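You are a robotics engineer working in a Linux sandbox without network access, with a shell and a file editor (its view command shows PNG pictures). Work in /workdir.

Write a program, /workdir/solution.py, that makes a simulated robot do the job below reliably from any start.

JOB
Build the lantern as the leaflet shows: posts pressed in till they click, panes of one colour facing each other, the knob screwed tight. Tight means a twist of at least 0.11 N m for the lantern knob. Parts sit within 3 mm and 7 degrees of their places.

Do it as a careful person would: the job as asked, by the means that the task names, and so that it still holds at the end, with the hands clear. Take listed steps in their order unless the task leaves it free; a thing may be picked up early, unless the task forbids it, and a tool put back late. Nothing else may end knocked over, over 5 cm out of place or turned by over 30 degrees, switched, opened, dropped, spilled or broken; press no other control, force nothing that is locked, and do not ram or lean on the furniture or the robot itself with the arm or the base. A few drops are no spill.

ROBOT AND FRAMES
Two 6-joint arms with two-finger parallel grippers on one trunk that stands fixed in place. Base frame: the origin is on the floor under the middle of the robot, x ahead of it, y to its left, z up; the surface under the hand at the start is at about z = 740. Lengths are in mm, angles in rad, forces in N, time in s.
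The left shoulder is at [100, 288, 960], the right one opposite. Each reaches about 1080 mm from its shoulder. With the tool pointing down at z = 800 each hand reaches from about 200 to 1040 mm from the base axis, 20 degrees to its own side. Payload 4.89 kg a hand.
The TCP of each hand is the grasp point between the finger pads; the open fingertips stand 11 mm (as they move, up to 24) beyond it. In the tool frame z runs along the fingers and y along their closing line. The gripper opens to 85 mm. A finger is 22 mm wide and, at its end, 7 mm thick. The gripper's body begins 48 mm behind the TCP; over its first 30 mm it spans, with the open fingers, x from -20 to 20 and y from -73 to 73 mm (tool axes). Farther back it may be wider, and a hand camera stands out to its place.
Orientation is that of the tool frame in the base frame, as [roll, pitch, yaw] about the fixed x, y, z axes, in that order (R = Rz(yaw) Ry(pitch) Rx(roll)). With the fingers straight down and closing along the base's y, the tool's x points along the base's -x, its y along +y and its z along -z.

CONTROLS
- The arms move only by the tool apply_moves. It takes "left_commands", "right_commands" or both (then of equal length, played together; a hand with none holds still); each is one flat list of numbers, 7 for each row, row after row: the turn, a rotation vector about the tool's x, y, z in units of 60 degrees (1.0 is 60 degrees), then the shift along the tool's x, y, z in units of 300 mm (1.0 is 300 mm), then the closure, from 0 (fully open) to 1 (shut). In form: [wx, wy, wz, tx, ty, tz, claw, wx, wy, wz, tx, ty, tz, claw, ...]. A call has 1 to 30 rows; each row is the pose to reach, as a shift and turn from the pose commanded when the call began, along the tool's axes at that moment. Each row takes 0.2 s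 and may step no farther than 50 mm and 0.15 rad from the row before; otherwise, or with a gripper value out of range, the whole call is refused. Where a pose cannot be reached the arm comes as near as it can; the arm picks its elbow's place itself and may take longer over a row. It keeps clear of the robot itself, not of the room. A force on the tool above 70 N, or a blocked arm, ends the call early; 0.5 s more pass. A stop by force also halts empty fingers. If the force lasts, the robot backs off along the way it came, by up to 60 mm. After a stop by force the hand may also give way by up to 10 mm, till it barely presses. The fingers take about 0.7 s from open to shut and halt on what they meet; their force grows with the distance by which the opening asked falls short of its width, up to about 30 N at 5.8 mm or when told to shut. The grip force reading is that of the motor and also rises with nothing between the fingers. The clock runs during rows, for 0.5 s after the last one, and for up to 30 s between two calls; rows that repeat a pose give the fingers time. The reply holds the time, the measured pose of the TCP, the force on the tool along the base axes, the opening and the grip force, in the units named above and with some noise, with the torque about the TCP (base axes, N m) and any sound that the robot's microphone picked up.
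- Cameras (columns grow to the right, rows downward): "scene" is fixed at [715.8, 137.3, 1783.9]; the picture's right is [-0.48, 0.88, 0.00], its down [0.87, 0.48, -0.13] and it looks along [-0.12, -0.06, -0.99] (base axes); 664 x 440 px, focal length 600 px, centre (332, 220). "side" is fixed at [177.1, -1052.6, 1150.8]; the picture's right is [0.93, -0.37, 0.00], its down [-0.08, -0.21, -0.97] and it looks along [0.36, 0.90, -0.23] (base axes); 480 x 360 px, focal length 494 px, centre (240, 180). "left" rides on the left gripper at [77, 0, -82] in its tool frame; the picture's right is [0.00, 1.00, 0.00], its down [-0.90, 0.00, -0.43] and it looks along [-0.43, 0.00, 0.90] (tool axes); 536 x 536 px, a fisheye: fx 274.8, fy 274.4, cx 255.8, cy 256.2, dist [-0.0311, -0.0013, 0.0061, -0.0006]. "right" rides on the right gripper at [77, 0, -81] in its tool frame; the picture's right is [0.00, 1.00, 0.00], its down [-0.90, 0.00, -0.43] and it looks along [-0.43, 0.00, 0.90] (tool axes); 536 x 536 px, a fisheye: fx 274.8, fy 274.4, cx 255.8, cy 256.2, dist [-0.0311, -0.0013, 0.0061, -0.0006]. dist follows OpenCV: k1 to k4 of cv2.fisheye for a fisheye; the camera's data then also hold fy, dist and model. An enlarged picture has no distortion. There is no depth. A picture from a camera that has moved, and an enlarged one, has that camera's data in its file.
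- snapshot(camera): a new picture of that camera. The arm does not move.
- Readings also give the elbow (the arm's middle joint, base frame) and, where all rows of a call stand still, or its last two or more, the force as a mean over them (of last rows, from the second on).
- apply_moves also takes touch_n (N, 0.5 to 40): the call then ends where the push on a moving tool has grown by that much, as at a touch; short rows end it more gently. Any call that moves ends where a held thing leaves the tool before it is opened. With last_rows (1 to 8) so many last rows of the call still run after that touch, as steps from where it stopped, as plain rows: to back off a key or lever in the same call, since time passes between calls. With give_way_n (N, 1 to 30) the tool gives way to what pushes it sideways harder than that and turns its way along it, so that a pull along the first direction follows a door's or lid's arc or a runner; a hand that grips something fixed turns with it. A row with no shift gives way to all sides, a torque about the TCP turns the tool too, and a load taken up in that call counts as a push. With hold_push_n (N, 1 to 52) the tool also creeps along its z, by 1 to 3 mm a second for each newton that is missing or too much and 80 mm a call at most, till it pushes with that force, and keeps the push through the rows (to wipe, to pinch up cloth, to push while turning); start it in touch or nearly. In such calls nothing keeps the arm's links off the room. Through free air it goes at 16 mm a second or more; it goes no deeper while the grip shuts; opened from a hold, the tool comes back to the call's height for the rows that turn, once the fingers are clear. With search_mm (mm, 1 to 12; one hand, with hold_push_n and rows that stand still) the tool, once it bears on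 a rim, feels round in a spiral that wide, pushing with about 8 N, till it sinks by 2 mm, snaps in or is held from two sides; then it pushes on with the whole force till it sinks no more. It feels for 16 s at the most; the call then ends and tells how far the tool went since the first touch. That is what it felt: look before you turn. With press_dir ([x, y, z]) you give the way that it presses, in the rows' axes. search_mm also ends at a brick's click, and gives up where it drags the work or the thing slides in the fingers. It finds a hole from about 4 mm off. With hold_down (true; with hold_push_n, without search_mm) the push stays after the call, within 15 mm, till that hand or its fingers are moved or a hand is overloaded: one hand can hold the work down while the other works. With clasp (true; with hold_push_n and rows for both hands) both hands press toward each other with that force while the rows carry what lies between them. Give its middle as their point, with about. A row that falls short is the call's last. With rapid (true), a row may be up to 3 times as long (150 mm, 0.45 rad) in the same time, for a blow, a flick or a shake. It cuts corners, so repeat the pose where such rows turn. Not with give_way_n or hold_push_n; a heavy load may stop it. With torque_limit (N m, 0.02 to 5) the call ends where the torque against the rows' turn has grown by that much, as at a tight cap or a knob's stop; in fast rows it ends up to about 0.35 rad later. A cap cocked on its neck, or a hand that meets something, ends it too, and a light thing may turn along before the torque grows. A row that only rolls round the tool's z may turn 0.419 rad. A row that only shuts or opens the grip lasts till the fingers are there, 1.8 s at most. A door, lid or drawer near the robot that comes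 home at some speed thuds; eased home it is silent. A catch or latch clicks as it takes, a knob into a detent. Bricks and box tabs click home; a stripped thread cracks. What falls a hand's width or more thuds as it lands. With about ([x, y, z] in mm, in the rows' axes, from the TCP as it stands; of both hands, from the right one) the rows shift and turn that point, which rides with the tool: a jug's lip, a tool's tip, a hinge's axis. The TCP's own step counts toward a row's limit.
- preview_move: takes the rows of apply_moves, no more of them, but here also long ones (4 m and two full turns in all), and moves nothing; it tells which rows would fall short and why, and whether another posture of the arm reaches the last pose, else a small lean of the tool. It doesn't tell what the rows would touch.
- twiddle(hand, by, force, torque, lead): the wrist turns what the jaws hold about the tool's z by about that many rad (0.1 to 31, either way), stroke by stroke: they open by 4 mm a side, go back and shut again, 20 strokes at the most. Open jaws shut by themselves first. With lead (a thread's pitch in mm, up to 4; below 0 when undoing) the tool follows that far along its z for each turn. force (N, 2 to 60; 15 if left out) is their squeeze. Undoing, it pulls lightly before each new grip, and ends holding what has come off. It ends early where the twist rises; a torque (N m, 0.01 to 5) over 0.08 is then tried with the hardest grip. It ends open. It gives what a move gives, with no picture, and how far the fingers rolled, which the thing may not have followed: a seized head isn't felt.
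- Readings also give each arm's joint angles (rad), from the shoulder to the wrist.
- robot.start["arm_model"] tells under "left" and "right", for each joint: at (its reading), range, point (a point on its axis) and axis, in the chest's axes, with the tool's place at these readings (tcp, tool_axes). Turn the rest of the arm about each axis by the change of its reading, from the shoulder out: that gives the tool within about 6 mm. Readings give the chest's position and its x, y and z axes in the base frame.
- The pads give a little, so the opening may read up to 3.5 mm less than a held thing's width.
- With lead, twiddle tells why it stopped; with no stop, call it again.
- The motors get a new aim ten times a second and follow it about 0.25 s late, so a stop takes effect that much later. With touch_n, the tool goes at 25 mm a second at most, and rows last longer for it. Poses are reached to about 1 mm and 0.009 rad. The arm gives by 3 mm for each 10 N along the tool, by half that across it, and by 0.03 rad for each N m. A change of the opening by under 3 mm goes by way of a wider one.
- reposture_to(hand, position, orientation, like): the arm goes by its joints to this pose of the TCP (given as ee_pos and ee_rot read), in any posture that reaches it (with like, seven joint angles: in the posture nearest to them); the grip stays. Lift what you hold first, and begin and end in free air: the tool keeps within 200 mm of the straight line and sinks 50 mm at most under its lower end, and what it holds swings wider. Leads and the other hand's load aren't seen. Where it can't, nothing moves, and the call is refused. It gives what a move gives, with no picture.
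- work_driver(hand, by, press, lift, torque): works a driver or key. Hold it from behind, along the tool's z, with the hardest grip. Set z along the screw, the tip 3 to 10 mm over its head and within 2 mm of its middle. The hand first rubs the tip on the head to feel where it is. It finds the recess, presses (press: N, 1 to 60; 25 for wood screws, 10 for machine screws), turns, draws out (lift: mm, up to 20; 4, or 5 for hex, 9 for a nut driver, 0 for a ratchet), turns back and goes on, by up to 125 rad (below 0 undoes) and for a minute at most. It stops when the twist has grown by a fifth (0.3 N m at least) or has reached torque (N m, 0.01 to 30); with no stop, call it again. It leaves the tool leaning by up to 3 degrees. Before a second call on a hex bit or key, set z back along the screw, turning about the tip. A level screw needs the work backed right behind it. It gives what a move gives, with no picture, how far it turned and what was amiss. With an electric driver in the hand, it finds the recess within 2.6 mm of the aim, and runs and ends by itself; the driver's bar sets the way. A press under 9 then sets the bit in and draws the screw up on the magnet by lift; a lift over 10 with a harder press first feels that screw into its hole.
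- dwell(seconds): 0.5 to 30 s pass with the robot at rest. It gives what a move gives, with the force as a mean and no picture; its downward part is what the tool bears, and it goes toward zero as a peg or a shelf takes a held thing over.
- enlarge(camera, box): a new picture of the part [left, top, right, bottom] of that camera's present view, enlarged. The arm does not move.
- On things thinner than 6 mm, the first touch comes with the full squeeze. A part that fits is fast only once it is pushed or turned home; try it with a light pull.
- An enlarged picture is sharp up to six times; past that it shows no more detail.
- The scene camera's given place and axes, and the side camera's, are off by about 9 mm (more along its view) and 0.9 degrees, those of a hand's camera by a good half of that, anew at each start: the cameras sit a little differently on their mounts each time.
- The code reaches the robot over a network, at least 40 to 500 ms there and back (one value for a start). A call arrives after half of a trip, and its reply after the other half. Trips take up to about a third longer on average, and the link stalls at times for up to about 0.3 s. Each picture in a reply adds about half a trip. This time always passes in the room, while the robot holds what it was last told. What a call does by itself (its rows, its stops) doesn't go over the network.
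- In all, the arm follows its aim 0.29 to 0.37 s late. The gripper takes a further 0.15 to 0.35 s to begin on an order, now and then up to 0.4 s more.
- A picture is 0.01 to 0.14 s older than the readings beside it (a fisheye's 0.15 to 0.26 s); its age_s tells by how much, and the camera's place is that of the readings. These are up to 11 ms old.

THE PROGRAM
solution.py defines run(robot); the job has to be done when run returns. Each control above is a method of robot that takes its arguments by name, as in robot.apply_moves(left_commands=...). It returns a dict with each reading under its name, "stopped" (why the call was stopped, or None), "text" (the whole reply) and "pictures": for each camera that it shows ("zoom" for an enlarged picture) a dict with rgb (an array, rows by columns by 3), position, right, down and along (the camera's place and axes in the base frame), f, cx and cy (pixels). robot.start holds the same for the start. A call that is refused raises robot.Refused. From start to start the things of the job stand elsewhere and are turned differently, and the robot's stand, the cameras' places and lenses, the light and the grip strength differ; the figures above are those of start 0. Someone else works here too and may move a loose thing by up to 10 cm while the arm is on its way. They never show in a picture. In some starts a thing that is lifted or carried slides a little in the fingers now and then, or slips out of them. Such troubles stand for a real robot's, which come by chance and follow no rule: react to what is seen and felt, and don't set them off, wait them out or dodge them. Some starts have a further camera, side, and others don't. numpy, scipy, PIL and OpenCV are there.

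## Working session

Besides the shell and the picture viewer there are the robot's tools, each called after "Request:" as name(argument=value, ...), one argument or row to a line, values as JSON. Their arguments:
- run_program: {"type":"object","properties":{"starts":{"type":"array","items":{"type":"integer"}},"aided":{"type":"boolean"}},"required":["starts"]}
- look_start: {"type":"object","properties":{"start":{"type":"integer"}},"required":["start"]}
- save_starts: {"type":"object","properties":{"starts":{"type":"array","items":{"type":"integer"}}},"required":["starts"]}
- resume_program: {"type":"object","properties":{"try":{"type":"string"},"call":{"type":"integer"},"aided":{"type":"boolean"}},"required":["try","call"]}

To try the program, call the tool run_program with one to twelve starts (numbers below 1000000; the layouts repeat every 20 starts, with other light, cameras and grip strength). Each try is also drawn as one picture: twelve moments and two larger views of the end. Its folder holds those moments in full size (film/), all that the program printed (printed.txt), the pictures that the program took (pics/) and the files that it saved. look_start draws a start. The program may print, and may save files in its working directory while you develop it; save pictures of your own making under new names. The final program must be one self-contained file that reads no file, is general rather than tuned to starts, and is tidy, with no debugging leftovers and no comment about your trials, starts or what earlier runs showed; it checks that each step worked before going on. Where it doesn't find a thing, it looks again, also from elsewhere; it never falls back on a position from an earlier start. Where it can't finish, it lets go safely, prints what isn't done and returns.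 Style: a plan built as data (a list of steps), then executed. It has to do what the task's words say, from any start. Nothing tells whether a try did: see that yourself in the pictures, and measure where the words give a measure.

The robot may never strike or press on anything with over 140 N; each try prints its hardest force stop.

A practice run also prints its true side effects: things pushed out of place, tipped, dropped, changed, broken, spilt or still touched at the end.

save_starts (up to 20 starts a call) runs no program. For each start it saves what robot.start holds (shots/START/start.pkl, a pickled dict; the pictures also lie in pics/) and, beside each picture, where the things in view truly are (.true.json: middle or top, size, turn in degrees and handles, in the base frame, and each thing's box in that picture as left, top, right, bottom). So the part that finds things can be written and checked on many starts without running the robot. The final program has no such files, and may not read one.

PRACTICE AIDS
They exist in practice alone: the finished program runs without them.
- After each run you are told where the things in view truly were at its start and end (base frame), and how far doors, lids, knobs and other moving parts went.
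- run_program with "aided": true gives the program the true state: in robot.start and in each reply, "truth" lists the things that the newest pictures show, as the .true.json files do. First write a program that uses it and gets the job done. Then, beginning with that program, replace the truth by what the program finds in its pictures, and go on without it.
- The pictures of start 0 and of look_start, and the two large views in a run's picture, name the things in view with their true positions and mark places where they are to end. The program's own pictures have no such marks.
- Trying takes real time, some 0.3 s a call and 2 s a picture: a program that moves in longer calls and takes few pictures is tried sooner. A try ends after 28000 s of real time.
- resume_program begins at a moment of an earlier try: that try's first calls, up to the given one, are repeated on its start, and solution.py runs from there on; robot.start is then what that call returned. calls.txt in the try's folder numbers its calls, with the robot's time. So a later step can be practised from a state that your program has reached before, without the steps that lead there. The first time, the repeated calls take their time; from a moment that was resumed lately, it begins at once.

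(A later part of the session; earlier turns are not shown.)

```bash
            name, self.load = self.load.name, None
            raise Trouble(f"the {name} slipped out of the fingers")
        if self.stopped and not options:
            raise Trouble(f"the {self.side} hand was stopped on its way")

    def feel(self, goal, force, rest=0):
        """Moves slowly to the goal; tells whether it touched something on the way."""
        self.follow([(goal, 5.0)], rest, touch_n=force)
        return bool(self.stopped)

    def grip(self, opening):
        self.opening = opening
        self.play([self.aim])

    def look(self, points=None):
        """A view of these world points, enlarged, or else the camera's whole picture."""
        for _ in range(3):
            expected = self.tool * self.mount
            if points is None:
                picture = self.robot.snapshot(camera=self.side)["pictures"][self.side]
            else:
                uv = np.clip(pixels(self.lens, (expected * self.correction).inverse()(points)), 0, 536)
                size = np.clip(np.ptp(uv, axis=0).max(), 60, 400)
                corner = np.clip((uv.min(0) + uv.max(0) - size) / 2, 0, 536 - size)
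                window = [int(v) for v in (*corner, *(corner + size))]
                picture = self.robot.enlarge(camera=self.side, box=window)["pictures"]["zoom"]
            camera = camera_pose(picture)
            self.tool = camera * self.mount.inverse()
            if np.linalg.norm(camera.p - expected.p) < 0.35:
                break
        view = View(picture, camera * self.correction, self.white)
        return view.without([self.tool(solid) for solid in gripper_solids(self.width)[0]])

    def reaches(self, point):
        return apart(point, self.pivot) < 890

    def easy_yaw(self, point):
        return 0.4 * np.arctan2(point[1] - self.pivot[1], point[0] - self.pivot[0])


E
cat > src/e_builder.py <<'E'
# ---------------------------------------------------------------- building

def footprint(part, pose):
    """Points over the part's ground plan, at the height of its top."""
    xs, ys = (np.linspace(-half, half, int(half / 4) + 2) for half in part.solid[:, :2].max(0))
    points = np.array([[x, y, part.height] for x in xs for y in ys])
    if not part.period:
        points[:, :2] *= np.minimum(1, xs[-1] / (np.hypot(*points[:, :2].T) + 1e-9))[:, None]
    return pose(points)


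def surroundings(part, pose, margin):
    """Points that enclose the part with a margin to its sides."""
    half = part.solid[:, :2].max(0) + margin
    return pose(box(half[0], half[1], (0, part.height)) if part.period else drum(half[0], (0, part.height)))


def clearance(tool, opening, obstacles):
    """The least gap between the gripper in this pose and obstacles given by points on their tops."""
    seen, others = gripper_solids(opening)
    points = tool(np.concatenate([((s[:, None] + s) / 2)[np.triu_indices(len(s))] for s in seen + others[:2]]
                                 + others[2:]))
    gaps = points[:, None] - obstacles[np.hypot(*(obstacles - tool.p)[:, :2].T) < 160]
    return float(np.maximum(np.hypot(gaps[..., 0], gaps[..., 1]), gaps[..., 2]).min(initial=99.0))


class Builder:
    def __init__(self, robot):
        self.robot = robot
        self.hands = [Hand(robot, "left"), Hand(robot, "right")]
        self.hand = None
        self.base = None                                     # pose of the lantern's base
        self.built = []                                      # (part, its pose in the base's frame)
        self.sightings = {part: [] for part in LOOSE_PARTS}  # where each part may be, likeliest first
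        self.racks = {}
        self.clutter = np.zeros((0, 3))                      # points on things that are no parts of the lantern

    # ---- getting about

    def use(self, hand):
        """Makes this the working hand and parks the other one."""
        if hand is not self.hand:
            self.hand = self.hands[hand is self.hands[0]]
            self.park()
            self.hand = hand
        return hand

    def park(self):
        side = max(self.hand.start[1], 360) if self.hand.sign > 0 else -400
        self.travel(Pose([480, side, TABLE + 330], pointing_down(0)))

    def hand_for(self, *points):
        def strain(hand):
            return max(apart(point, hand.pivot) for point in points) - 40 * (hand is self.hand)

        return self.use(min(self.hands, key=strain))

    def obstacles(self, but=None, lantern=True):
        """Points on the tops of all known things, without the loose part at the pose given."""
        things = list(self.racks.items())
        things += [(part, pose) for part, poses in self.sightings.items() for pose in poses
                   if but is None or apart(pose.p, but.p) > 15]
        if lantern and self.base:
            things += [(BASE, self.base)] + [(part, self.base * place) for part, place in self.built]
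        return np.concatenate([self.clutter] + [footprint(part, pose) for part, pose in things])

    def travel(self, goal, rest=0):
        """Rises, crosses over everything on the way and comes down to the goal."""
        hand, start = self.hand, self.hand.aim
        points = self.obstacles()
        way = (goal.p - start.p)[:2]
        share = np.clip((points - start.p)[:, :2] @ way / (way @ way + 1e-9), 0, 1)
        near = np.hypot(*((points - start.p)[:, :2] - np.outer(share, way)).T) < 140
        tallest = points[near, 2].max(initial=TABLE + 40) if self.racks else TABLE + 130
        level = tallest + (hand.load.grip + HOVER if hand.load else 55)
        speed = 30.0 if hand.load else 45.0
        legs = [(goal.at_height(max(level, goal.p[2])), speed), (goal, 25.0)]
        if start.p[2] < level - 3:
            legs[:0] = [(start.at_height(min(level, start.p[2] + 25)), 9.0), (start.at_height(level), 25.0)]
        hand.follow(legs, rest)
        if np.linalg.norm(hand.tool.p - goal.p) > 10:
            raise Trouble(f"the {hand.side} hand cannot reach {goal.p.round()}")

    def roomiest(self, tools, opening, obstacles):
        """The index of the tool pose with most room and an easy posture, and that room."""
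        rooms = np.array([clearance(tool, opening, obstacles) for tool in tools])
        twists = np.array([abs(tool.yaw - self.hand.easy_yaw(tool.p)) for tool in tools])
        leans = np.array([np.arccos(np.clip(-tool.R[2, 2], -1, 1)) for tool in tools])
        best = int(np.argmax(np.minimum(rooms, 18) - 5 * twists - 25 * leans - 99 * (twists > 2.0)))
        return best, rooms[best]

    # ---- finding things

    def lookout(self, index=0):
        """A whole picture from high above the working hand's half of the table."""
        x, y = LOOKOUTS[index % len(LOOKOUTS)]
        self.travel(Pose([x, y * self.hand.sign, TABLE + 330], pointing_down(0)), REST)
        return self.hand.look()

    def scan(self, view, part):
        """Poses of the part anywhere on the table in this view, with their agreement, best first."""
        middle = Pose([560, np.clip(view.camera.p[1], -110, 110), self.hand.table])
        return search(view, part, middle, 360, 3.0, any_turn=True, count=6)

    def find_base(self):
        for index in range(2 * len(LOOKOUTS)):
            self.use(self.hands[1 - index % 2])
            pose, agreement = self.scan(self.lookout(index // 2), BASE)[0]
            if agreement > 0.45:
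                self.base = Pose(pose.p, spin(nearest(pose.yaw, QUARTER)))
                return
        raise Trouble("the base is not in sight")

    def calibrate(self, hand):
        """Finds how the hand's camera really sits on its mount, from several views of the base."""
        self.use(hand)
        sights = []
        for yaw, roll, aside, height in CALIBRATION_VIEWS:
            yaw *= hand.sign
            R = spin(yaw) @ turn([-roll * hand.sign, 0, 0]) @ pointing_down(0)
            spot = self.base.p + spin(yaw) @ [55, 0, 26] + [0, aside * hand.sign, 0]
            self.travel(Pose(spot - R[:, 2] * height, R), REST)
            view = hand.look(surroundings(BASE, self.base, 25))
            pose, agreement = search(view, BASE, self.base, 30, 1.5, count=1)[0]
            if agreement < 0.15:
                self.find_base()
                raise Trouble("the base is not where it was seen")
            sights.append((view, BASE.edges))
        base, correction = self.base.at_height(TABLE), Pose()
        for reach in (25, 6):
            cameras = [view.camera * correction for view, _ in sights]
            x, agreement = adjust(sights, lambda x: [camera.nudged(x[:6]).inverse() * base.nudged(x[6:])
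                                                     for camera in cameras],
                                  [6, 6, 8, 0.015, 0.015, 0.015, 15, 15, 1, 0, 0, 0.05], reach)
            base, correction = base.nudged(x[6:]), correction.nudged(x[:6])
        if agreement < 0.65:
            self.find_base()
            raise Trouble(f"the {hand.side} camera's views of the base disagree")
        hand.correction, hand.table, self.base = hand.correction * correction, base.p[2], base

    def survey(self, parts=LOOSE_PARTS, index=0, ruled_out=()):
        """Looks over the table with both hands and notes where the parts are."""
        views = []
        for hand in sorted(self.hands, key=lambda hand: hand is not self.hand):
            self.use(hand)
            views.append(self.lookout(index))
        for sought in dict.fromkeys(part.rack or part for part in parts):
            found = [(pose, agreement - max(0, abs(pose.p[1]) - 400) / 300, view)
                     for view in views for pose, agreement in self.scan(view, sought)
                     if apart(pose.p, self.base.p) > 70 and all(apart(pose.p, other.p) > 20 for other in ruled_out)]
            pose, agreement, view = max(found, key=lambda result: result[1], default=(None, 0, None))
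            for part in (part for part in LOOSE_PARTS if sought in (part, part.rack)):
                self.sightings[part] = [] if agreement < 0.25 else self.slots(view, part, pose) if part.rack else [pose]
            if sought not in LOOSE_PARTS and agreement >= 0.25:
                self.racks[sought] = pose
        self.map_clutter(views)

    def slots(self, view, part, rack):
        """The places in the rack where the part may stand: nearest first, but those showing its colour before others."""
        rack = Pose(rack.p, spin(nearest(rack.yaw, np.pi)))
        poses = [rack * Pose([x, 0, part.foot], spin(0 if part is POST else QUARTER)) for x in SLOTS]
        if part is POST:
            return poses

        def colour(pose):
            uv = view.project(pose([[x, y, 92] for x in range(-30, 31, 10) for y in (-2, 0, 2)]))
            return -np.clip(map_coordinates(view.tint(part.edges[0].tint), uv.T[::-1], order=1), -1, 1).mean()

        return sorted(poses, key=colour)

    def map_clutter(self, views):
        """Notes the places that look like neither bare table nor a known thing."""
        known = [surroundings(part, pose, 8) for part, poses in self.sightings.items() for pose in poses]
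        known += [surroundings(part, pose, 8) for part, pose in [(BASE, self.base), *self.racks.items()]]
        known += [surroundings(part, self.base * place, 8) for part, place in self.built]
        xs, ys = np.arange(220, 960, 6.0), np.arange(-560, 560, 6.0)
        odd, bare = np.zeros((2, len(xs), len(ys)), bool)
        for view in views:
            view = view.without(known)
            colours, seen = view.flat(view.rgb, xs, ys, TABLE + 10)
            plain = (np.ptp(colours, axis=2) < 0.2 * colours.max(2)) & (colours.max(2) > 0.5)
            odd, bare = odd | (seen > 0) & ~plain, bare | (seen > 0) & plain
        rows, columns = np.nonzero(odd & ~bare)
        self.clutter = np.c_[xs[rows], ys[columns], np.full(len(rows), TABLE + 38)]

    def lantern_sights(self, view, with_load=True):
        """The edges of the lantern that are fit to measure it by, each with the view that masks what hides them."""
        hand, members = self.hand, [(BASE, Pose())] + self.built
        if hand.load and with_load:
            view = view.without([surroundings(hand.load, hand.tool * hand.hold, 2),
                                 surroundings(hand.load, (hand.tool * hand.hold).shifted(-12 * UP), 2)])
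        parts = [part for part, _ in members]
        shown = members[parts.index(FRAME):] if FRAME in parts else [m for m in members if m[0] in (BASE, POST)]
        sights = []
        for part, place in shown:
            hiding = [surroundings(other, self.base * spot, 1.5 + 3 * (other is BASE)) for other, spot in members
                      if spot is not place and (spot.p[2] + other.height > place.p[2] + part.height + 1
                                                or other is BASE and part is FRAME)]
            sights.append((view.without(hiding), placed(pin(110, 119) if part is POST else part.edges, place)))
        return sights

    def lantern_window(self):
        top = max([26] + [place.p[2] + part.height for part, place in self.built])
        low = 120 if any(part is FRAME for part, _ in self.built) else 20
        return self.base(np.r_[box(76, 76, (low, low + 20)), box(60, 60, (low, top))])

    def measure_lantern(self):
        """Updates the lantern's pose from here, searching wider if it has moved; tells how far it had."""
        before = self.base = self.base.at_height(self.hand.table)
        pose, agreement = fit(self.lantern_sights(self.hand.look(self.lantern_window())), before, [3, 3, 0, 0, 0, 0.04], 8)
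        if agreement > 0.5:
            self.base = pose
            return apart(pose.p, before.p)
        for index in range(-1, len(LOOKOUTS)):
            view = self.hand.look() if index < 0 else self.lookout(index)
            edges = [edge for _, edges in self.lantern_sights(view) for edge in edges]
            found = []
            for guess in candidates(view, edges, before.p, 150, before.yaw + np.arange(-11, 12) * 0.07, 2.5, 4):
                self.base = guess
                found.append(fit(self.lantern_sights(view), guess, [4, 4, 0, 0, 0, 0.05], 5))
            self.base, agreement = max(found, key=lambda result: result[1])
            if agreement > 0.45:
                return 99.0
            self.base = before
        raise Trouble("the lantern is not in sight")

    # ---- picking up

    def grasps(self, part, pose):
        """The ways to take the part, each as the part's pose turned by its symmetry and the tool's pose."""
        hand, options = self.hand, []
        for yaw in (pose.yaw + np.arange(0, 6.28, part.period)) if part.period else np.arange(-5, 6) * 0.35:
            turned = Pose(pose.p, spin(yaw))
            for lean in (0, 0.4, -0.4) if part is KNOB else (0,):
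                options.append((turned, turned * Pose([0, -hand.sign * part.bar, part.grip],
                                                      turn([0, lean, 0]) @ pointing_down(0))))
        return options

    def hover_over(self, part, guess):
        """Looks at the place from above; gives the part's pose and the grasp, or None if the part isn't there."""
        hand = self.hand
        for _ in range(3):
            options = self.grasps(part, guess)
            guess, grasp = options[self.roomiest([tool for _, tool in options], part.opening, self.obstacles(guess))[0]]
            hand.opening = part.opening
            aside = guess.R @ [0, 30 * (part.rack is PANE_RACK), 0]
            self.travel(grasp.shifted(aside + UP * (part.height - part.grip + 115)), REST)
            guess = guess.at_height(hand.table + part.foot)
            pose, agreement = search(hand.look(surroundings(part, guess, 22)), part, guess, 20, 1.0)[0]
            if agreement > 0.45:
                return pose, pose * guess.inverse() * grasp.at_height(guess.p[2] + part.grip)
            if part.rack:
                return None
            guess, agreement = search(hand.look(), part, guess, 130, 2.0, any_turn=True)[0]
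            if agreement < 0.45 or apart(guess.p, self.base.p) < 70:
                return None
            self.sightings[part][0] = guess
        return None

    def locate(self, part):
        """Finds the part and leaves the working hand above it; gives the part's pose and the grasp."""
        ruled_out = []
        for index in range(len(LOOKOUTS) + 1):
            while self.sightings[part]:
                guess = self.sightings[part][0]
                self.hand_for(guess.p, self.base.p)
                found = self.hover_over(part, guess)
                if found:
                    self.sightings[part][0] = found[0]
                    return found
                self.sightings[part].pop(0)
                ruled_out += [] if part.rack else [guess]
            if index < len(LOOKOUTS):
                self.survey([part], index, ruled_out)
        raise Trouble(f"the {part.name} is not in sight")

    def take(self, part):
        """Grips the part where it stands."""
        pose, grasp = self.locate(part)
        hand = self.hand
        hand.follow([(grasp.shifted(UP * (part.height - part.grip + 70)), 15.0)])
        if hand.feel(grasp.shifted(8 * UP), 6) or hand.feel(grasp, 6, REST):
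            raise Trouble(f"the fingers met something on the way to the {part.name}")
        pose, agreement = fit([(hand.look(surroundings(part, pose, 5)), part.edges)], pose,
                              [1, 1, 0, 0, 0, 0.005 * bool(part.period)], 2.5)
        if agreement < 0.3:
            raise Trouble(f"the {part.name} is not between the fingers")
        hand.grip(0)
        if not max(1.2, part.width - 4) < hand.width < part.width + 2.5:
            hand.grip(part.opening)
            raise Trouble(f"the fingers did not close on the {part.name}")
        hold, planned = hand.tool.inverse() * pose, grasp.inverse() * pose
        hold.p[1] = hand.sign * part.bar
        if part is not HOOD:
            hold.R = turn([0, turn_of(planned.R @ pointing_down(0))[1], 0]) @ pointing_down(0)
        hand.load, hand.hold, hand.source = part, hold, pose

    def measure_hold(self):
        """Updates how the part sits in the fingers; it may have slid down between them."""
        hand, part = self.hand, self.hand.load
        pose = hand.tool * hand.hold
        view = hand.look(np.r_[surroundings(part, pose, 3), surroundings(part, pose.shifted(-15 * UP), 3)])
        pose, found = hand.tool * hand.hold, []
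        spread = [0.4, 0.25, 5, 0.02 if part.bar else 0.003, 0.012, part.swivel * bool(part.period)]
        for slide in range(0, int(part.height - part.grip) + 22, 4):
            guess = pose.shifted(-slide * UP)
            seen, agreement = fit([(view, part.held_edges or part.edges)], guess, spread, 3,
                                  guess.inverse()(hand.tool.p))
            found.append((agreement - 0.003 * slide, seen))
        agreement, seen = max(found, key=lambda result: result[0])
        if agreement > 0.25:
            hand.hold = hand.tool.inverse() * seen
        return agreement > 0.25

    # ---- putting down

    def release(self):
        hand, part = self.hand, self.hand.load
        hand.load = None
        hand.grip(part.opening)
        hand.follow([(hand.aim.shifted(25 * UP), 8.0), (hand.aim.shifted(UP * (part.height - part.grip + 110)), 25.0)],
                    REST)

    def set_down(self, pose):
        """Lowers the load by touch to this pose on the table or in its rack, and lets go."""
        hand, part = self.hand, self.hand.load
        self.travel((pose * hand.hold.inverse()).shifted(UP * (HOVER + 20)), REST)
        self.measure_hold()
        hand.feel((pose * hand.hold.inverse()).shifted(-4 * UP), 5)
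        self.release()
        self.sightings[part][:1] = [pose]

    def make_room(self, part):
        """Moves the part to a free place if it lies too near the lantern to be gripped once that is built."""
        if self.sightings[part] and np.abs(self.base.inverse()(self.sightings[part][0].p)[:2]).max() > 65 + 75:
            return
        self.take(part)
        hand, here = self.hand, self.hand.source
        obstacles = self.obstacles(here)
        spots = [np.array([x, y, here.p[2]]) for x in np.arange(320, max(self.base.p[0], 560), 15.0)
                 for y in np.arange(-330, 330, 15.0)]
        spots = [spot for spot in spots if hand.reaches(spot) and apart(spot, self.base.p) > 180]
        spot = max(spots, key=lambda spot: min(np.hypot(*(obstacles - spot)[:, :2].T).min(), 65)
                   - 0.03 * apart(spot, here.p))
        self.set_down(Pose(spot, here.R))

    def seat_options(self, part, place):
        """The part's place in the base's frame, turned by its symmetry so that the tool has most room."""
        places = [Pose(place.p, place.R @ spin(yaw)) for yaw in np.arange(0, 6.28, part.period or QUARTER)]
        tools = [self.base * place * self.hand.hold.inverse() for place in places]
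        return places[self.roomiest(tools, part.opening, self.obstacles(self.hand.source, lantern=False))[0]]

    def line_up(self, part, place):
        """Brings the load above its place, measures both and gives the tool's pose for the seated part."""
        hand = self.hand
        for _ in range(4):
            above = (self.base * place * hand.hold.inverse()).shifted(UP * (part.entry + HOVER))
            self.travel(above.shifted(above.R @ [0, 3.5 * hand.hold.p[1] * bool(part.bar), 0]), REST)
            if part.bar:
                moved = self.measure_lantern()
                self.travel(above, REST)
                self.measure_hold()
            else:
                self.measure_hold()
                moved = self.measure_lantern()
            if moved < 6:
                return self.base * place * hand.hold.inverse()
        raise Trouble("the lantern cannot be measured")

    def stands_proud(self, place):
        """How far the load's underside is above its place."""
        return (self.hand.tool * self.hand.hold).p[2] - (self.base * place).p[2]

    def lower_in(self, part, place):
        """Lowers the load into its place, working it in if it catches; tells whether it is home."""
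        hand = self.hand
        goal = self.line_up(part, place)
        hand.sounds = ""
        hand.follow([(goal.at_height(hand.aim.p[2] - 2), 10.0)])
        if not hand.feel(goal.shifted(UP * (part.entry + 5)), part.push):
            hand.feel(goal.shifted(-3.5 * UP), part.push)
        for radius in (1.5, 2.5, None):
            if self.stands_proud(place) > 1.2 or part.clicks and "snap" not in hand.sounds:
                hand.follow([(hand.aim, 1.0)], 2)
                self.measure_hold()
            proud = self.stands_proud(place)
            if proud < 1.2 and (not part.clicks or "snap" in hand.sounds):
                return True
            if radius is None or proud > part.entry + 6:
                return False
            middle = hand.aim
            hand.play([middle.shifted(spin(0.52 * k) @ [radius * min(1, k / 5), 0, 0]) for k in range(1, 25)]
                      + [middle] * 2, hold_push_n=0.7 * part.push)
            if self.stands_proud(place) > 1.2:
                hand.feel(hand.aim.shifted(-UP * (self.stands_proud(place) + 3.5)), part.push)

    def seat(self, part, place):
        """Takes the part and seats it; the fingers stay shut. Gives its place, turned as it was used."""
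        self.take(part)
        place = self.seat_options(part, place)
        for _ in range(4):
            if self.lower_in(part, place):
                return place
            self.hand.follow([(self.hand.aim.shifted(UP * max(0, part.entry + 12 - self.stands_proud(place))), 8.0)])
        raise Trouble(f"the {part.name} does not go into its place")

    def confirm(self, part, place):
        """Checks in a picture that the released part sits in its place."""
        hand = self.hand
        for poses in self.sightings.values():
            poses[:] = [pose for pose in poses if apart(pose.p, hand.source.p) > 15]
        self.built.append((part, place))
        self.measure_lantern()
        expected = self.base * place
        seen, agreement = fit([(hand.look(surroundings(part, expected, 8)), part.edges)], expected,
                              [2, 2, 0, 0, 0, 0.02 * bool(part.period)], 3)
        if agreement < 0.25 or apart(seen.p, expected.p) > 2.5:
            self.built.pop()
            raise Trouble(f"the {part.name} does not sit in its place")

    def insert(self, part, place):
        place = self.seat(part, place)
        self.release()
        self.confirm(part, place)

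    def screw_on(self, part, place):
        """Sets the knob on the stud and turns it until the wrist feels that it is tight."""
        self.make_room(part)
        self.seat(part, place.shifted(THREAD * UP))
        hand = self.hand
        for _ in range(6):
            hand.read(self.robot.twiddle(hand=hand.side, by=25, lead=1.0, torque=TIGHT))
            hand.resume(hand.tool)
            if hand.stopped:
                break
        self.release()
        self.confirm(part, place)

    def back_off(self):
        """Leaves the working hand empty and raised; a part that it holds goes back to where it came from."""
        hand = self.hand
        if hand.load:
            self.set_down(hand.source)
        else:
            hand.follow([(hand.aim.at_height(max(hand.aim.p[2], TABLE + 240)), 12.0)])

    def withdraw(self):
        for hand in self.hands:
            self.hand = hand
            self.park()


E
cat > src/f_plan.py <<'E'
# ---------------------------------------------------------------- the plan

def place(x, y, z, yaw=0.0):
    return Pose([x, y, z], spin(yaw))


def make_plan(builder):
    """The steps as (what is done, action, arguments), in the leaflet's order."""
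    left, right = builder.hands
    return [
        ("find the base", builder.find_base, ()),
        ("tune the right camera", builder.calibrate, (right,)),
        ("tune the left camera", builder.calibrate, (left,)),
        ("find the parts", builder.survey, ()),
        ("lay the knob within reach", builder.make_room, (KNOB,)),
        ("set the dish into the ring", builder.insert, (DISH, place(0, 0, 26))),
        ("stand the candle in the dish", builder.insert, (CANDLE, place(0, 0, 30))),
        ("press in the first post", builder.insert, (POST, place(48, -48, 16))),
        ("press in the second post", builder.insert, (POST, place(48, 48, 16))),
        ("press in the third post", builder.insert, (POST, place(-48, -48, 16))),
        ("press in the fourth post", builder.insert, (POST, place(-48, 48, 16))),
        ("slide in the first orange pane", builder.insert, (ORANGE, place(48, 0, 26, QUARTER))),
        ("slide in the second orange pane, facing it", builder.insert, (ORANGE, place(-48, 0, 26, QUARTER))),
        ("slide in the first green pane", builder.insert, (GREEN, place(0, -48, 26))),
        ("slide in the second green pane, facing it", builder.insert, (GREEN, place(0, 48, 26))),
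        ("lay the frame on the posts", builder.insert, (FRAME, place(0, 0, 126))),
        ("set the hood into the frame", builder.insert, (HOOD, place(0, 0, 131))),
        ("screw the knob tight", builder.screw_on, (KNOB, place(0, 0, 179))),
    ]


def carry_out(builder, title, action, arguments):
    """Tries one step a few times; tells whether it is done."""
    for _ in range(TRIES):
        try:
            action(*arguments)
            return True
        except (Trouble, builder.robot.Refused) as trouble:
            print(f"{title}: {trouble}")
        try:
            builder.back_off()
        except (Trouble, builder.robot.Refused) as trouble:
            print(f"{title}: {trouble}")
    return False


def run(robot):
    builder = Builder(robot)
    plan = make_plan(builder)
    while plan and carry_out(builder, *plan[0]):
        plan.pop(0)
    carry_out(builder, "take the hands away", builder.withdraw, ())
    print("Not done: " + "; ".join(step[0] for step in plan) if plan else "The lantern is built.")
E
python3 - <<'E'
s=open('/workdir/src/a_geometry.py').read()
s=s.replace("QUARTER = np.pi / 2\n","""QUARTER = np.pi / 2
TABLE = 740.0   # height of the table top
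HOVER = 50.0    # gap under a carried part, more than it can slide in the fingers
THREAD = 6.0    # how far the knob screws down its stud
TIGHT = 0.16    # N m
REST = 5        # rows of standing still before a picture
TRIES = 4       # of each step
LOOKOUTS = ((600, 170), (470, 60), (690, 260))  # x and sideways distance of a hand that looks over the table
# yaw, roll, sideways offset and height of a hand that looks at the base to tune its camera
CALIBRATION_VIEWS = ((0, 0, 0, 280), (0, 0, 120, 200), (-1.3, 0, 0, 190), (0, 0.33, 0, 230), (0, -0.25, 0, 230),
                     (1.3, 0, 0, 220))
""")
open('/workdir/src/a_geometry.py','w').write(s)
E
cat > w/devtail.py <<'E'


# ==== development tail
import pickle, time, traceback, sys
_run=run
def run(robot):
    LOG=open('log.txt','w'); OUT=[]; S={'T':robot.start.get('truth') or [],'t':0,'n':0,'B':None}
    np.set_printoptions(precision=2,suppress=True,linewidth=200)
    def log(*a): print(*a,file=LOG,flush=True)
    G=Builder.__init__.__globals__
    def P(p): return f"[{p.p[0]:.1f} {p.p[1]:.1f} {p.p[2]:.1f} y{np.degrees(p.yaw):.1f}]"
    def rel(h): return f"[{h.p[0]:.2f} {h.p[1]:.2f} {h.p[2]:.1f} r{np.degrees(turn_of(h.R@pointing_down(0))).round(1)}]"
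    def tr(name,p):
        c=[t for t in S['T'] if t['name'].endswith(name) or name in t['name'] and name=='post holder']
        if not c: return ''
        t=min(c,key=lambda t:apart(t['centre'],p.p))
        return f"true({t['centre'][0]-p.p[0]:+.1f} {t['centre'][1]-p.p[1]:+.1f} {t['foot_top_z'][0]-p.p[2]:+.1f} y{np.degrees(nearest(np.radians(t['yaw'])-p.yaw,QUARTER)):+.1f} t{t['tilt']})"
    class Proxy:
        start=robot.start; Refused=robot.Refused
        def __getattr__(s,k):
            def f(**a):
                r=getattr(robot,k)(**a); S['n']+=1; S['t']=r.get('t',S['t'])
                T=r.get('truth')
                if T: S['T']=T+[u for u in S['T'] if u['name'] not in {t['name'] for t in T}]
                x=[l[:130] for l in r.get('text','').split('\n') if l and not l.startswith(('left_','right_','chest','t:','left j','right j','stops so far'))]
                x=[('touch' if 'as much as was asked' in l else l) for l in x]
                if x and k not in('enlarge','snapshot'):
                    h=S['B'].hand; log(f'      #{S["n"]} {S["t"]} {k}',r.get(h.side+'_ee_pos'),'F',r.get(h.side+'_wrist_force'),'w',r.get(h.side+'_gripper_width'),x)
                return r
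            return f
    def wrap(cls,name,after):
        old=getattr(cls,name)
        def new(self,*a,**k):
            r=old(self,*a,**k); after(self,r,*a); return r
        setattr(cls,name,new)
    oi=Builder.__init__
    def init(self,r): S['B']=self; oi(self,r)
    Builder.__init__=init
    def onlook(h,view,*a):
        pic=dict(view.lens); pic['rgb']=cv2.imencode('.png',pic['rgb'],[cv2.IMWRITE_PNG_COMPRESSION,1])[1]; B=S['B']
        t=lambda p:None if p is None else (p.p.copy(),p.R.copy())
        OUT.append(dict(side=h.side,tag=sys._getframe(2).f_code.co_name,pic=pic,camera=t(view.camera),tool=t(h.tool),width=h.width,white=h.white,table=h.table,truth=S['T'],
            base=t(B.base),built=[(p.name,t(q)) for p,q in B.built],load=h.load and h.load.name,hold=t(h.hold),call=S['n'],fits=[]))
    wrap(Hand,'look',onlook)
    of=G['fit']
    def fit2(sights,guess,*a,**k):
        p,q=of(sights,guess,*a,**k); S['q']=q; S['fit']=p
        if OUT: OUT[-1]['fits'].append(((guess.p,guess.R),(p.p,p.R),q))
        return p,q
    G['fit']=fit2
    oa=G['adjust']
    def adj2(*a):
        x,q=oa(*a); S['aq']=q; return x,q
    G['adjust']=adj2
    def bestq(): return max([f[2] for f in OUT[-1]['fits']] or [0])
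    V=lambda: f'v{len(OUT)-1} q{bestq():.2f}'
    wrap(Builder,'find_base',lambda B,r:log('  base',V(),P(B.base),tr('base',B.base)))
    wrap(Builder,'calibrate',lambda B,r,h:log('  calib',h.side,h.correction.p,np.degrees(turn_of(h.correction.R)),'q%.2f'%S['aq'],P(B.base),tr('base',B.base)))
    wrap(Builder,'survey',lambda B,r,*a:log('  survey',f'v{len(OUT)-1}',*[f'\n     {p.name} {P(v[0])} {tr(p.name,v[0])}' if v else f'\n     {p.name} NONE' for p,v in B.sightings.items()]))
    wrap(Builder,'hover_over',lambda B,r,p,g:log('  look',B.hand.side,V(),*((P(r[0]),tr(p.name,r[0])) if r else ('MISS',P(g)))))
    wrap(Builder,'take',lambda B,r,p:log('  took',V(),P(B.hand.source),'w',B.hand.width,'hold',rel(B.hand.hold)))
    wrap(Builder,'measure_hold',lambda B,r:log('  hold',V(),rel(B.hand.hold),tr(B.hand.load.name,B.hand.tool*B.hand.hold)))
    wrap(Builder,'measure_lantern',lambda B,r:log('  lantern',V(),P(B.base),'moved %.1f'%r,tr('base',B.base)))
    wrap(Builder,'lower_in',lambda B,r,p,pl:log('  lowered',r,((B.hand.tool*B.hand.hold).p-(B.base*pl).p).round(1),tr(p.name,B.base*pl)))
    wrap(Builder,'confirm',lambda B,r,p,pl:log('  confirm',V(),(S['fit'].p-(B.base*pl).p)[:2].round(1),tr(p.name,B.base*pl)))
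    wrap(Hand,'play',lambda h,r,poses:None)
    op=Hand.play
    def play(h,poses,**o):
        op(h,poses,**o)
        if 'hold_push_n' in o: log('      wiggled to',h.tool.p)
    Hand.play=play
    oc=G['carry_out']
    def co(B,title,*a):
        log(f'{title} (#{S["n"]} t={S["t"]})'); return oc(B,title,*a)
    G['carry_out']=co
    G['print']=lambda *a,**k:(log('!!',*a),sys.stdout.write(' '.join(map(str,a))+'\n')) if not k else __builtins__['print'](*a,**k) if isinstance(__builtins__,dict) else __builtins__.print(*a,**k)
    try: _run(Proxy())
    finally: pickle.dump(dict(views=OUT),open('views.pkl','wb'))
E
cat > w/mk.sh <<'E'
#!/bin/bash
cd /workdir; cat src/[a-f]_*.py > w/final.py
if [ "$1" = final ]; then cp w/final.py solution.py; else cat w/final.py w/devtail.py > solution.py; fi
python3 -c "import solution" && wc -l w/final.py
E
chmod +x w/mk.sh; w/mk.sh
cat > w/t3.py <<'E'
import sys,pickle,json,glob,time
exec(open('w/final.py').read())
class Rb: pass
for s in range(20):
    S=pickle.load(open(f'shots/{s}/start.pkl','rb')); r=Rb(); r.start=S; B=Builder(r); T={}
    for f in glob.glob(f'shots/{s}/pics/*.true.json'):
        for t in json.load(open(f))['things']: T[t['name']]=t
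    o=[]; t0=time.time()
    for part in (BASE,POST_RACK,PANE_RACK,DISH,CANDLE,FRAME,HOOD,KNOB):
        t=[v for k,v in T.items() if k.endswith(part.name)]
        if not t: continue
        F=[]
        for h in B.hands:
            B.hand=h; v=View(h.lens,camera_pose(h.lens),h.white).without([h.tool(x) for x in gripper_solids(85)[0]]); F+=B.scan(v,part)
        g=[q for p,q in F if apart(p.p,t[0]['centre'])<22]; b=[q for p,q in F if apart(p.p,t[0]['centre'])>=22]
        o.append(f"{part.name[:6]} {max(g,default=0):.2f}/{max(b,default=0):.2f}"+('!' if max(g,default=0)<=max(b,default=0) else ' '))
    print(s,*o,'%.0fs'%(time.time()-t0))
E
python3 w/t3.py
```

```text
1060 w/final.py
0 base 0.96/0.49  post h 0.80/0.62  pane h 0.49/0.52! dish 0.54/0.42  candle 0.96/0.65  frame 0.73/0.52  hood 0.88/0.43  knob 0.62/0.49  4s
1 base 0.89/0.67  post h 0.76/0.63  pane h 0.39/0.62! dish 0.58/0.40  candle 0.93/0.57  frame 0.70/0.46  hood 0.98/0.38  knob 0.65/0.51  4s
2 base 0.86/0.72  pane h 0.35/0.48! dish 0.80/0.42  candle 0.96/0.35  frame 0.82/0.74  hood 0.63/0.42  knob 0.72/0.63  3s
3 base 0.85/0.42  pane h 0.77/0.45  dish 0.55/0.42  candle 0.90/0.53  frame 0.77/0.53  hood 0.89/0.37  knob 0.69/0.42  3s
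4 base 0.80/0.60  pane h 0.73/0.49  dish 0.56/0.28  candle 0.64/0.60  frame 0.74/0.60  hood 0.82/0.36  knob 0.61/0.50  3s
5 base 0.93/0.53  pane h 0.59/0.41  dish 0.43/0.33  candle 0.52/0.63! frame 0.78/0.60  hood 0.91/0.40  knob 0.70/0.46  3s
6 base 0.96/0.47  post h 0.74/0.64  pane h 0.70/0.64  dish 0.58/0.49  candle 0.98/0.46  frame 0.71/0.43  hood 0.74/0.59  knob 0.67/0.48  4s
7 base 0.94/0.55  post h 0.78/0.58  dish 0.56/0.40  candle 0.84/0.50  frame 0.68/0.47  hood 0.67/0.40  knob 0.44/0.47! 3s
8 base 0.89/0.48  pane h 0.64/0.50  dish 0.38/0.38  candle 0.55/0.58! frame 0.46/0.53! hood 0.98/0.38  knob 0.34/0.45! 4s
9 base 0.87/0.49  post h 0.76/0.67  pane h 0.67/0.58  dish 0.48/0.36  candle 0.56/0.60! frame 0.67/0.44  hood 0.90/0.39  knob 0.81/0.52  4s
10 base 0.94/0.57  post h 0.65/0.62  pane h 0.65/0.80! dish 0.73/0.35  candle 0.93/0.65  frame 0.63/0.56  hood 0.70/0.46  knob 0.66/0.33  4s
11 base 0.68/0.47  post h 0.68/0.67  pane h 0.77/0.50  dish 0.58/0.43  candle 0.65/0.78! frame 0.41/0.63! hood 0.73/0.39  knob 0.60/0.38  4s
12 base 0.72/0.43  pane h 0.66/0.55  dish 0.47/0.36  candle 0.62/0.63! frame 0.53/0.65! hood 0.54/0.41  knob 0.50/0.49  3s
13 base 0.73/0.49  post h 0.58/0.56  pane h 0.61/0.50  dish 0.43/0.49! candle 0.51/0.53! frame 0.52/0.53! hood 0.77/0.39  knob 0.35/0.45! 4s
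14 base 0.86/0.34  post h 0.80/0.65  dish 0.73/0.37  candle 0.62/0.95! frame 0.61/0.51  hood 0.64/0.38  knob 0.52/0.67! 3s
15 base 0.91/0.46  pane h 0.66/0.56  dish 0.46/0.33  candle 0.83/0.57  frame 0.48/0.44  hood 0.95/0.37  knob 0.44/0.43  3s
16 base 0.85/0.54  post h 0.55/0.51  pane h 0.67/0.56  dish 0.39/0.42! candle 0.84/0.62  frame 0.71/0.43  hood 0.75/0.75  knob 0.41/0.44! 4s
17 base 0.79/0.54  post h 0.60/0.67! pane h 0.60/0.48  dish 0.40/0.36  candle 0.58/0.59! frame 0.59/0.50  hood 0.82/0.46  knob 0.59/0.50  5s
18 base 0.95/0.53  pane h 0.76/0.65  dish 0.54/0.99! candle 0.00/0.99! frame 0.71/0.48  hood 0.60/0.34  knob 0.63/0.41  3s
19 base 0.77/0.43  pane h 0.42/0.56! dish 0.40/0.34  candle 0.95/0.59  frame 0.74/0.55  hood 0.61/0.56  knob 0.49/0.58! 3s
```

```bash
cd /workdir; ls; ls w src runs; wc -l src/*; cat src/a_geometry.py src/b_models.py
```

```text
pics
runs
shots
solution.py
src
start0
w
runs:
002_start1
003_start0
004_start0
005_start0
006_start0
006_start3
007_start0
007_start1
007_start10
007_start11
007_start2
007_start3
007_start4
007_start5
007_start6
007_start7
007_start8
007_start9
008_start2
008_start7
009_start2
010_start0
011_start0
011_start3

src:
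a_geometry.py
b_models.py
c_vision.py
d_hand.py
e_builder.py
f_plan.py

w:
a.png
b.png
cal0.pkl
cat.py
core.py
devtail.py
exp_servo.py
explib.py
explib2.py
final.py
gather.py
geo.py
m_scene0.png
m_scene1.png
m_scene2.png
m_scene3.png
meas.py
mk.sh
mont.py
play.py
show.py
t1.py
t2.py
t3.py
vt.py
  102 src/a_geometry.py
  152 src/b_models.py
  178 src/c_vision.py
  123 src/d_hand.py
  452 src/e_builder.py
   53 src/f_plan.py
 1060 total
"""Builds the candle lantern with the two hand cameras, touch and the microphone.

Each part is found by matching a model of its outline to the pictures. The hand looks before it grips,
measures how the part sits in the fingers, lowers it by touch and looks again to check the result.
Lengths are in mm, angles in rad, forces in N.
"""
import copy
from dataclasses import dataclass

import cv2
import numpy as np
from scipy.ndimage import gaussian_filter1d, map_coordinates
from scipy.spatial.transform import Rotation

UP = np.array([0.0, 0.0, 1.0])
QUARTER = np.pi / 2
TABLE = 740.0   # height of the table top
HOVER = 50.0    # gap under a carried part, more than it can slide in the fingers
THREAD = 6.0    # how far the knob screws down its stud
TIGHT = 0.16    # N m
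REST = 5        # rows of standing still before a picture
TRIES = 4       # of each step
LOOKOUTS = ((600, 170), (470, 60), (690, 260))  # x and sideways distance of a hand that looks over the table
# yaw, roll, sideways offset and height of a hand that looks at the base to tune its camera
CALIBRATION_VIEWS = ((0, 0, 0, 280), (0, 0, 120, 200), (-1.3, 0, 0, 190), (0, 0.33, 0, 230), (0, -0.25, 0, 230),
                     (1.3, 0, 0, 220))


class Trouble(Exception):
    """Something did not go as planned."""


# ---------------------------------------------------------------- geometry

def turn(vector):
    return cv2.Rodrigues(np.array(vector, float))[0]


def turn_of(matrix):
    return Rotation.from_matrix(matrix).as_rotvec()


def spin(yaw):
    return turn([0, 0, yaw])


def pointing_down(yaw):
    return spin(yaw) @ np.diag([-1.0, 1.0, -1.0])


def nearest(angle, period, wanted=0.0):
    """The angle nearest to the wanted one that differs from the given one by whole periods."""
    return wanted + (angle - wanted + period / 2) % period - period / 2


def apart(a, b):
    return float(np.hypot(a[0] - b[0], a[1] - b[1]))


class Pose:
    """A rigid placement: position p and rotation R."""

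    def __init__(self, p=(0, 0, 0), R=None):
        self.p = np.array(p, float)
        self.R = np.eye(3) if R is None else R

    def __call__(self, points):
        return np.asarray(points, float) @ self.R.T + self.p

    def __mul__(self, other):
        return Pose(self(other.p), self.R @ other.R)

    def inverse(self):
        return Pose(-self.p @ self.R, self.R.T)

    def shifted(self, by):
        return Pose(self.p + by, self.R)

    def at_height(self, z):
        return Pose([self.p[0], self.p[1], z], self.R)

    def nudged(self, x, pivot=(0, 0, 0)):
        """Shifted by x[:3] and turned by x[3:] about the pivot, all in its own axes."""
        R = turn(x[3:6])
        return self * Pose(x[:3] + pivot - R @ pivot, R)

    @property
    def yaw(self):
        return float(np.arctan2(-self.R[0, 1], self.R[1, 1]))


def box(x, y, z):
    """Corners of a box; each argument is a half size or a (from, to) pair."""
    x, y, z = ((-v, v) if np.isscalar(v) else v for v in (x, y, z))
    return np.array([[a, b, c] for a in x for b in y for c in z], float)


def drum(radius, z):
    angles = np.arange(12) * np.pi / 6
    return np.array([[radius * np.cos(a), radius * np.sin(a), c] for a in angles for c in z])


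# ---------------------------------------------------------------- outlines of the parts

# Colour measures from white-balanced red, green, blue and their sum: about 1 on the part, 0 around it.
TINTS = {
    "wood": lambda r, g, b, s: ((r - b) / s - 0.04) / 0.13,
    "brass": lambda r, g, b, s: ((g - b) / s - 0.11) / 0.12,
    "orange": lambda r, g, b, s: ((r - g) / s - 0.11) / 0.10,
    "green": lambda r, g, b, s: (g - r) / s / 0.12,
    "dark": lambda r, g, b, s: (0.75 - 1.5 * r + 0.5 * b) / 0.4,
    "light": lambda r, g, b, s: (r + g) / 0.4,
    "glossy": lambda r, g, b, s: (b - g) / s / 0.08,
}
# An edge shows only if the face beside it is seen at the right slant (sine of the viewing angle).
TOP, FOOT, BACK = (-1.0, 0.12), (0.25, 1.0), (-1.0, 0.05)
STEEP, SHALLOW = (-0.707, 0.12), (-1.0, -0.707)


@dataclass
class Edge:
    """Points along an edge, with its direction and the way from the part to its surroundings."""
    points: np.ndarray
    along: np.ndarray
    outward: np.ndarray
    tint: str
    slant: tuple
    front: np.ndarray = None

    def placed(self, pose):
        front = None if self.front is None else pose.R @ self.front
        return Edge(pose(self.points), self.along @ pose.R.T, self.outward @ pose.R.T, self.tint, self.slant, front)


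def line(a, b, outward, tint, slant, front=None):
    a, b = np.array(a, float), np.array(b, float)
    length = np.linalg.norm(b - a)
    count = max(4, int(length / 4))
    points = a + np.outer((np.arange(count) + 0.5) / count, b - a)
    return [Edge(points, np.tile((b - a) / length, (count, 1)), np.tile(np.array(outward, float), (count, 1)),
                 tint, slant, front)]


def circle(radius, z, tint, slant):
    angles = np.linspace(0, 2 * np.pi, max(20, int(2.5 * radius)), endpoint=False)
    outward = np.c_[np.cos(angles), np.sin(angles), 0 * angles]
    return [Edge(outward * radius + z * UP, np.cross(UP, outward), outward, tint, slant)]


def rectangle(half_x, half_y, z, tint, slant, hole=False):
    edges = []
    for k, (out, span) in enumerate([(half_x, half_y), (half_y, half_x)] * 2):
        span -= min(0.25 * span, 2.0)
        side = line([out, -span, z], [out, span, z], [-1 if hole else 1, 0, 0], tint, slant)
        edges += placed(side, Pose(R=spin(k * QUARTER)))
    return edges


def uprights(half_x, half_y, low, high, tint):
    edges = []
    for x in (-1, 1):
        for y in (-1, 1):
            ends = [x * half_x, y * half_y, low], [x * half_x, y * half_y, high]
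            edges += line(*ends, [x, 0, 0], tint, BACK, np.array([0.0, y, 0]))
            edges += line(*ends, [0, y, 0], tint, BACK, np.array([x, 0.0, 0]))
    return edges


def placed(edges, pose):
    return [edge.placed(pose) for edge in edges]


def block(half_x, half_y, low, high, tint, hole=False):
    return rectangle(half_x, half_y, high, tint, TOP, hole) + rectangle(half_x, half_y, low, tint, FOOT, hole)


def cylinder(radius, low, high, tint):
    return circle(radius, high, tint, TOP) + circle(radius, low, tint, FOOT)


def pin(low, high):
    return circle(3, low + 0.2, "brass", FOOT) + circle(3, high - 2.0, "brass", TOP)


def pane_outline(tint):
    edges = uprights(43.5, 1.5, 25, 95, tint)
    for side in (-1, 1):
        edges += line([-40, 1.5 * side, 98], [40, 1.5 * side, 98], [0, side, 0], tint, (-1.0, 0.3))
    return edges + pane_ends(tint)


def pane_ends(tint):
    edges = []
    for side in (-1, 1):
        for x, z, shade, slant in ((43.5, 96, tint, STEEP), (41.5, 98, tint, SHALLOW),
                                   (43.5, 2, tint, (0.1, 1.0)), (43.5, 2, "glossy", (0.1, 1.0))):
            edges += line([side * x, -0.7, z], [side * x, 0.7, z], [side, 0, 0], shade, slant)
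    return edges


# ---------------------------------------------------------------- the parts

@dataclass(eq=False)
class Part:
    """A part in its own frame: the origin is the middle of its underside, z is up, the fingers close along y."""
    name: str
    edges: list
    solid: np.ndarray
    period: float            # the least turn that maps it onto itself, 0 if it is round
    grip: float = 0.0        # height of the grasp point
    width: float = 0.0       # between the shut fingers
    opening: float = 0.0     # of the fingers on the way in and out
    entry: float = 0.0       # how deep it goes into its seat
    push: float = 6.0        # force with which it is seated
    bar: float = 0.0         # sideways offset of the grasp point
    swivel: float = 0.004    # how far it may turn between the fingers
    rack: "Part" = None      # where it stands at the start, if not on the table
    foot: float = 0.0        # height of its underside in that rack
    held_edges: list = None  # what the camera sees of it in the fingers, if not its outline
    clicks: bool = False

    @property
    def height(self):
        return self.solid[:, 2].max()


SLOTS = (-69, -23, 23, 69)
BASE = Part("base", rectangle(64.9, 64.9, 25.7, "wood", TOP) + cylinder(29, 25.7, 31, "dark"),
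            box(65, 65, (0, 26)), QUARTER)
POST_RACK = Part("post holder", block(90, 22, 0, 7, "wood"), box(90, 22, (0, 17)), np.pi)
PANE_RACK = Part("pane holder", block(90, 52, 0, 25, "wood"), box(90, 52, (0, 25)), np.pi)
DISH = Part("dish", cylinder(24.8, 0.3, 16, "brass"), drum(25, (0, 16)), 0,
            grip=24.5, width=50, opening=66, entry=5, push=5)
CANDLE = Part("candle", circle(20, 48.5, "brass", STEEP) + circle(18.5, 50, "brass", SHALLOW)
              + circle(20, 0.5, "brass", FOOT), drum(20, (0, 59)), 0,
              grip=38, width=40, opening=58, entry=12, push=5)
CANDLE.held_edges = CANDLE.edges + circle(20, 0.5, "light", FOOT)
POST = Part("post", uprights(8, 8, 12, 106, "dark") + rectangle(8, 8, 10, "dark", FOOT) + pin(110, 119),
            box(8, 8, (0, 119)), QUARTER,
            grip=88, width=16, opening=34, entry=10, push=15, rack=POST_RACK, foot=7, clicks=True)
ORANGE, GREEN = (Part(f"{tint} pane", pane_outline(tint), box(43.5, 1.5, (0, 98)), np.pi,
                      grip=78, width=3, opening=20, entry=100, push=8, rack=PANE_RACK, foot=5,
                      held_edges=pane_ends(tint)) for tint in ("orange", "green"))
FRAME = Part("frame", block(65, 65, 0, 13, "wood") + block(30.5, 30.5, 0, 13, "wood", hole=True),
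             box(65, 65, (0, 13)), QUARTER,
             grip=24.5, width=34.3, opening=52, entry=9, push=8, bar=47.75)
HOOD = Part("hood", block(42, 42, 8, 11, "dark") + pin(46, 58), np.r_[box(42, 42, (0, 11)), drum(16, (46, 58))],
            QUARTER, grip=52, width=32, opening=50, entry=8, push=8, swivel=0.08)
KNOB = Part("knob", circle(13.5, 24, "brass", TOP) + circle(9, 0.5, "brass", (0.5, 1.0))
            + circle(13.5, 12.5, "brass", (0.25, 0.45)), drum(13.5, (0, 28)), 0,
            grip=32.5, width=27, opening=45, entry=2, push=4)
LOOSE_PARTS = (DISH, CANDLE, POST, ORANGE, GREEN, FRAME, HOOD, KNOB)
```

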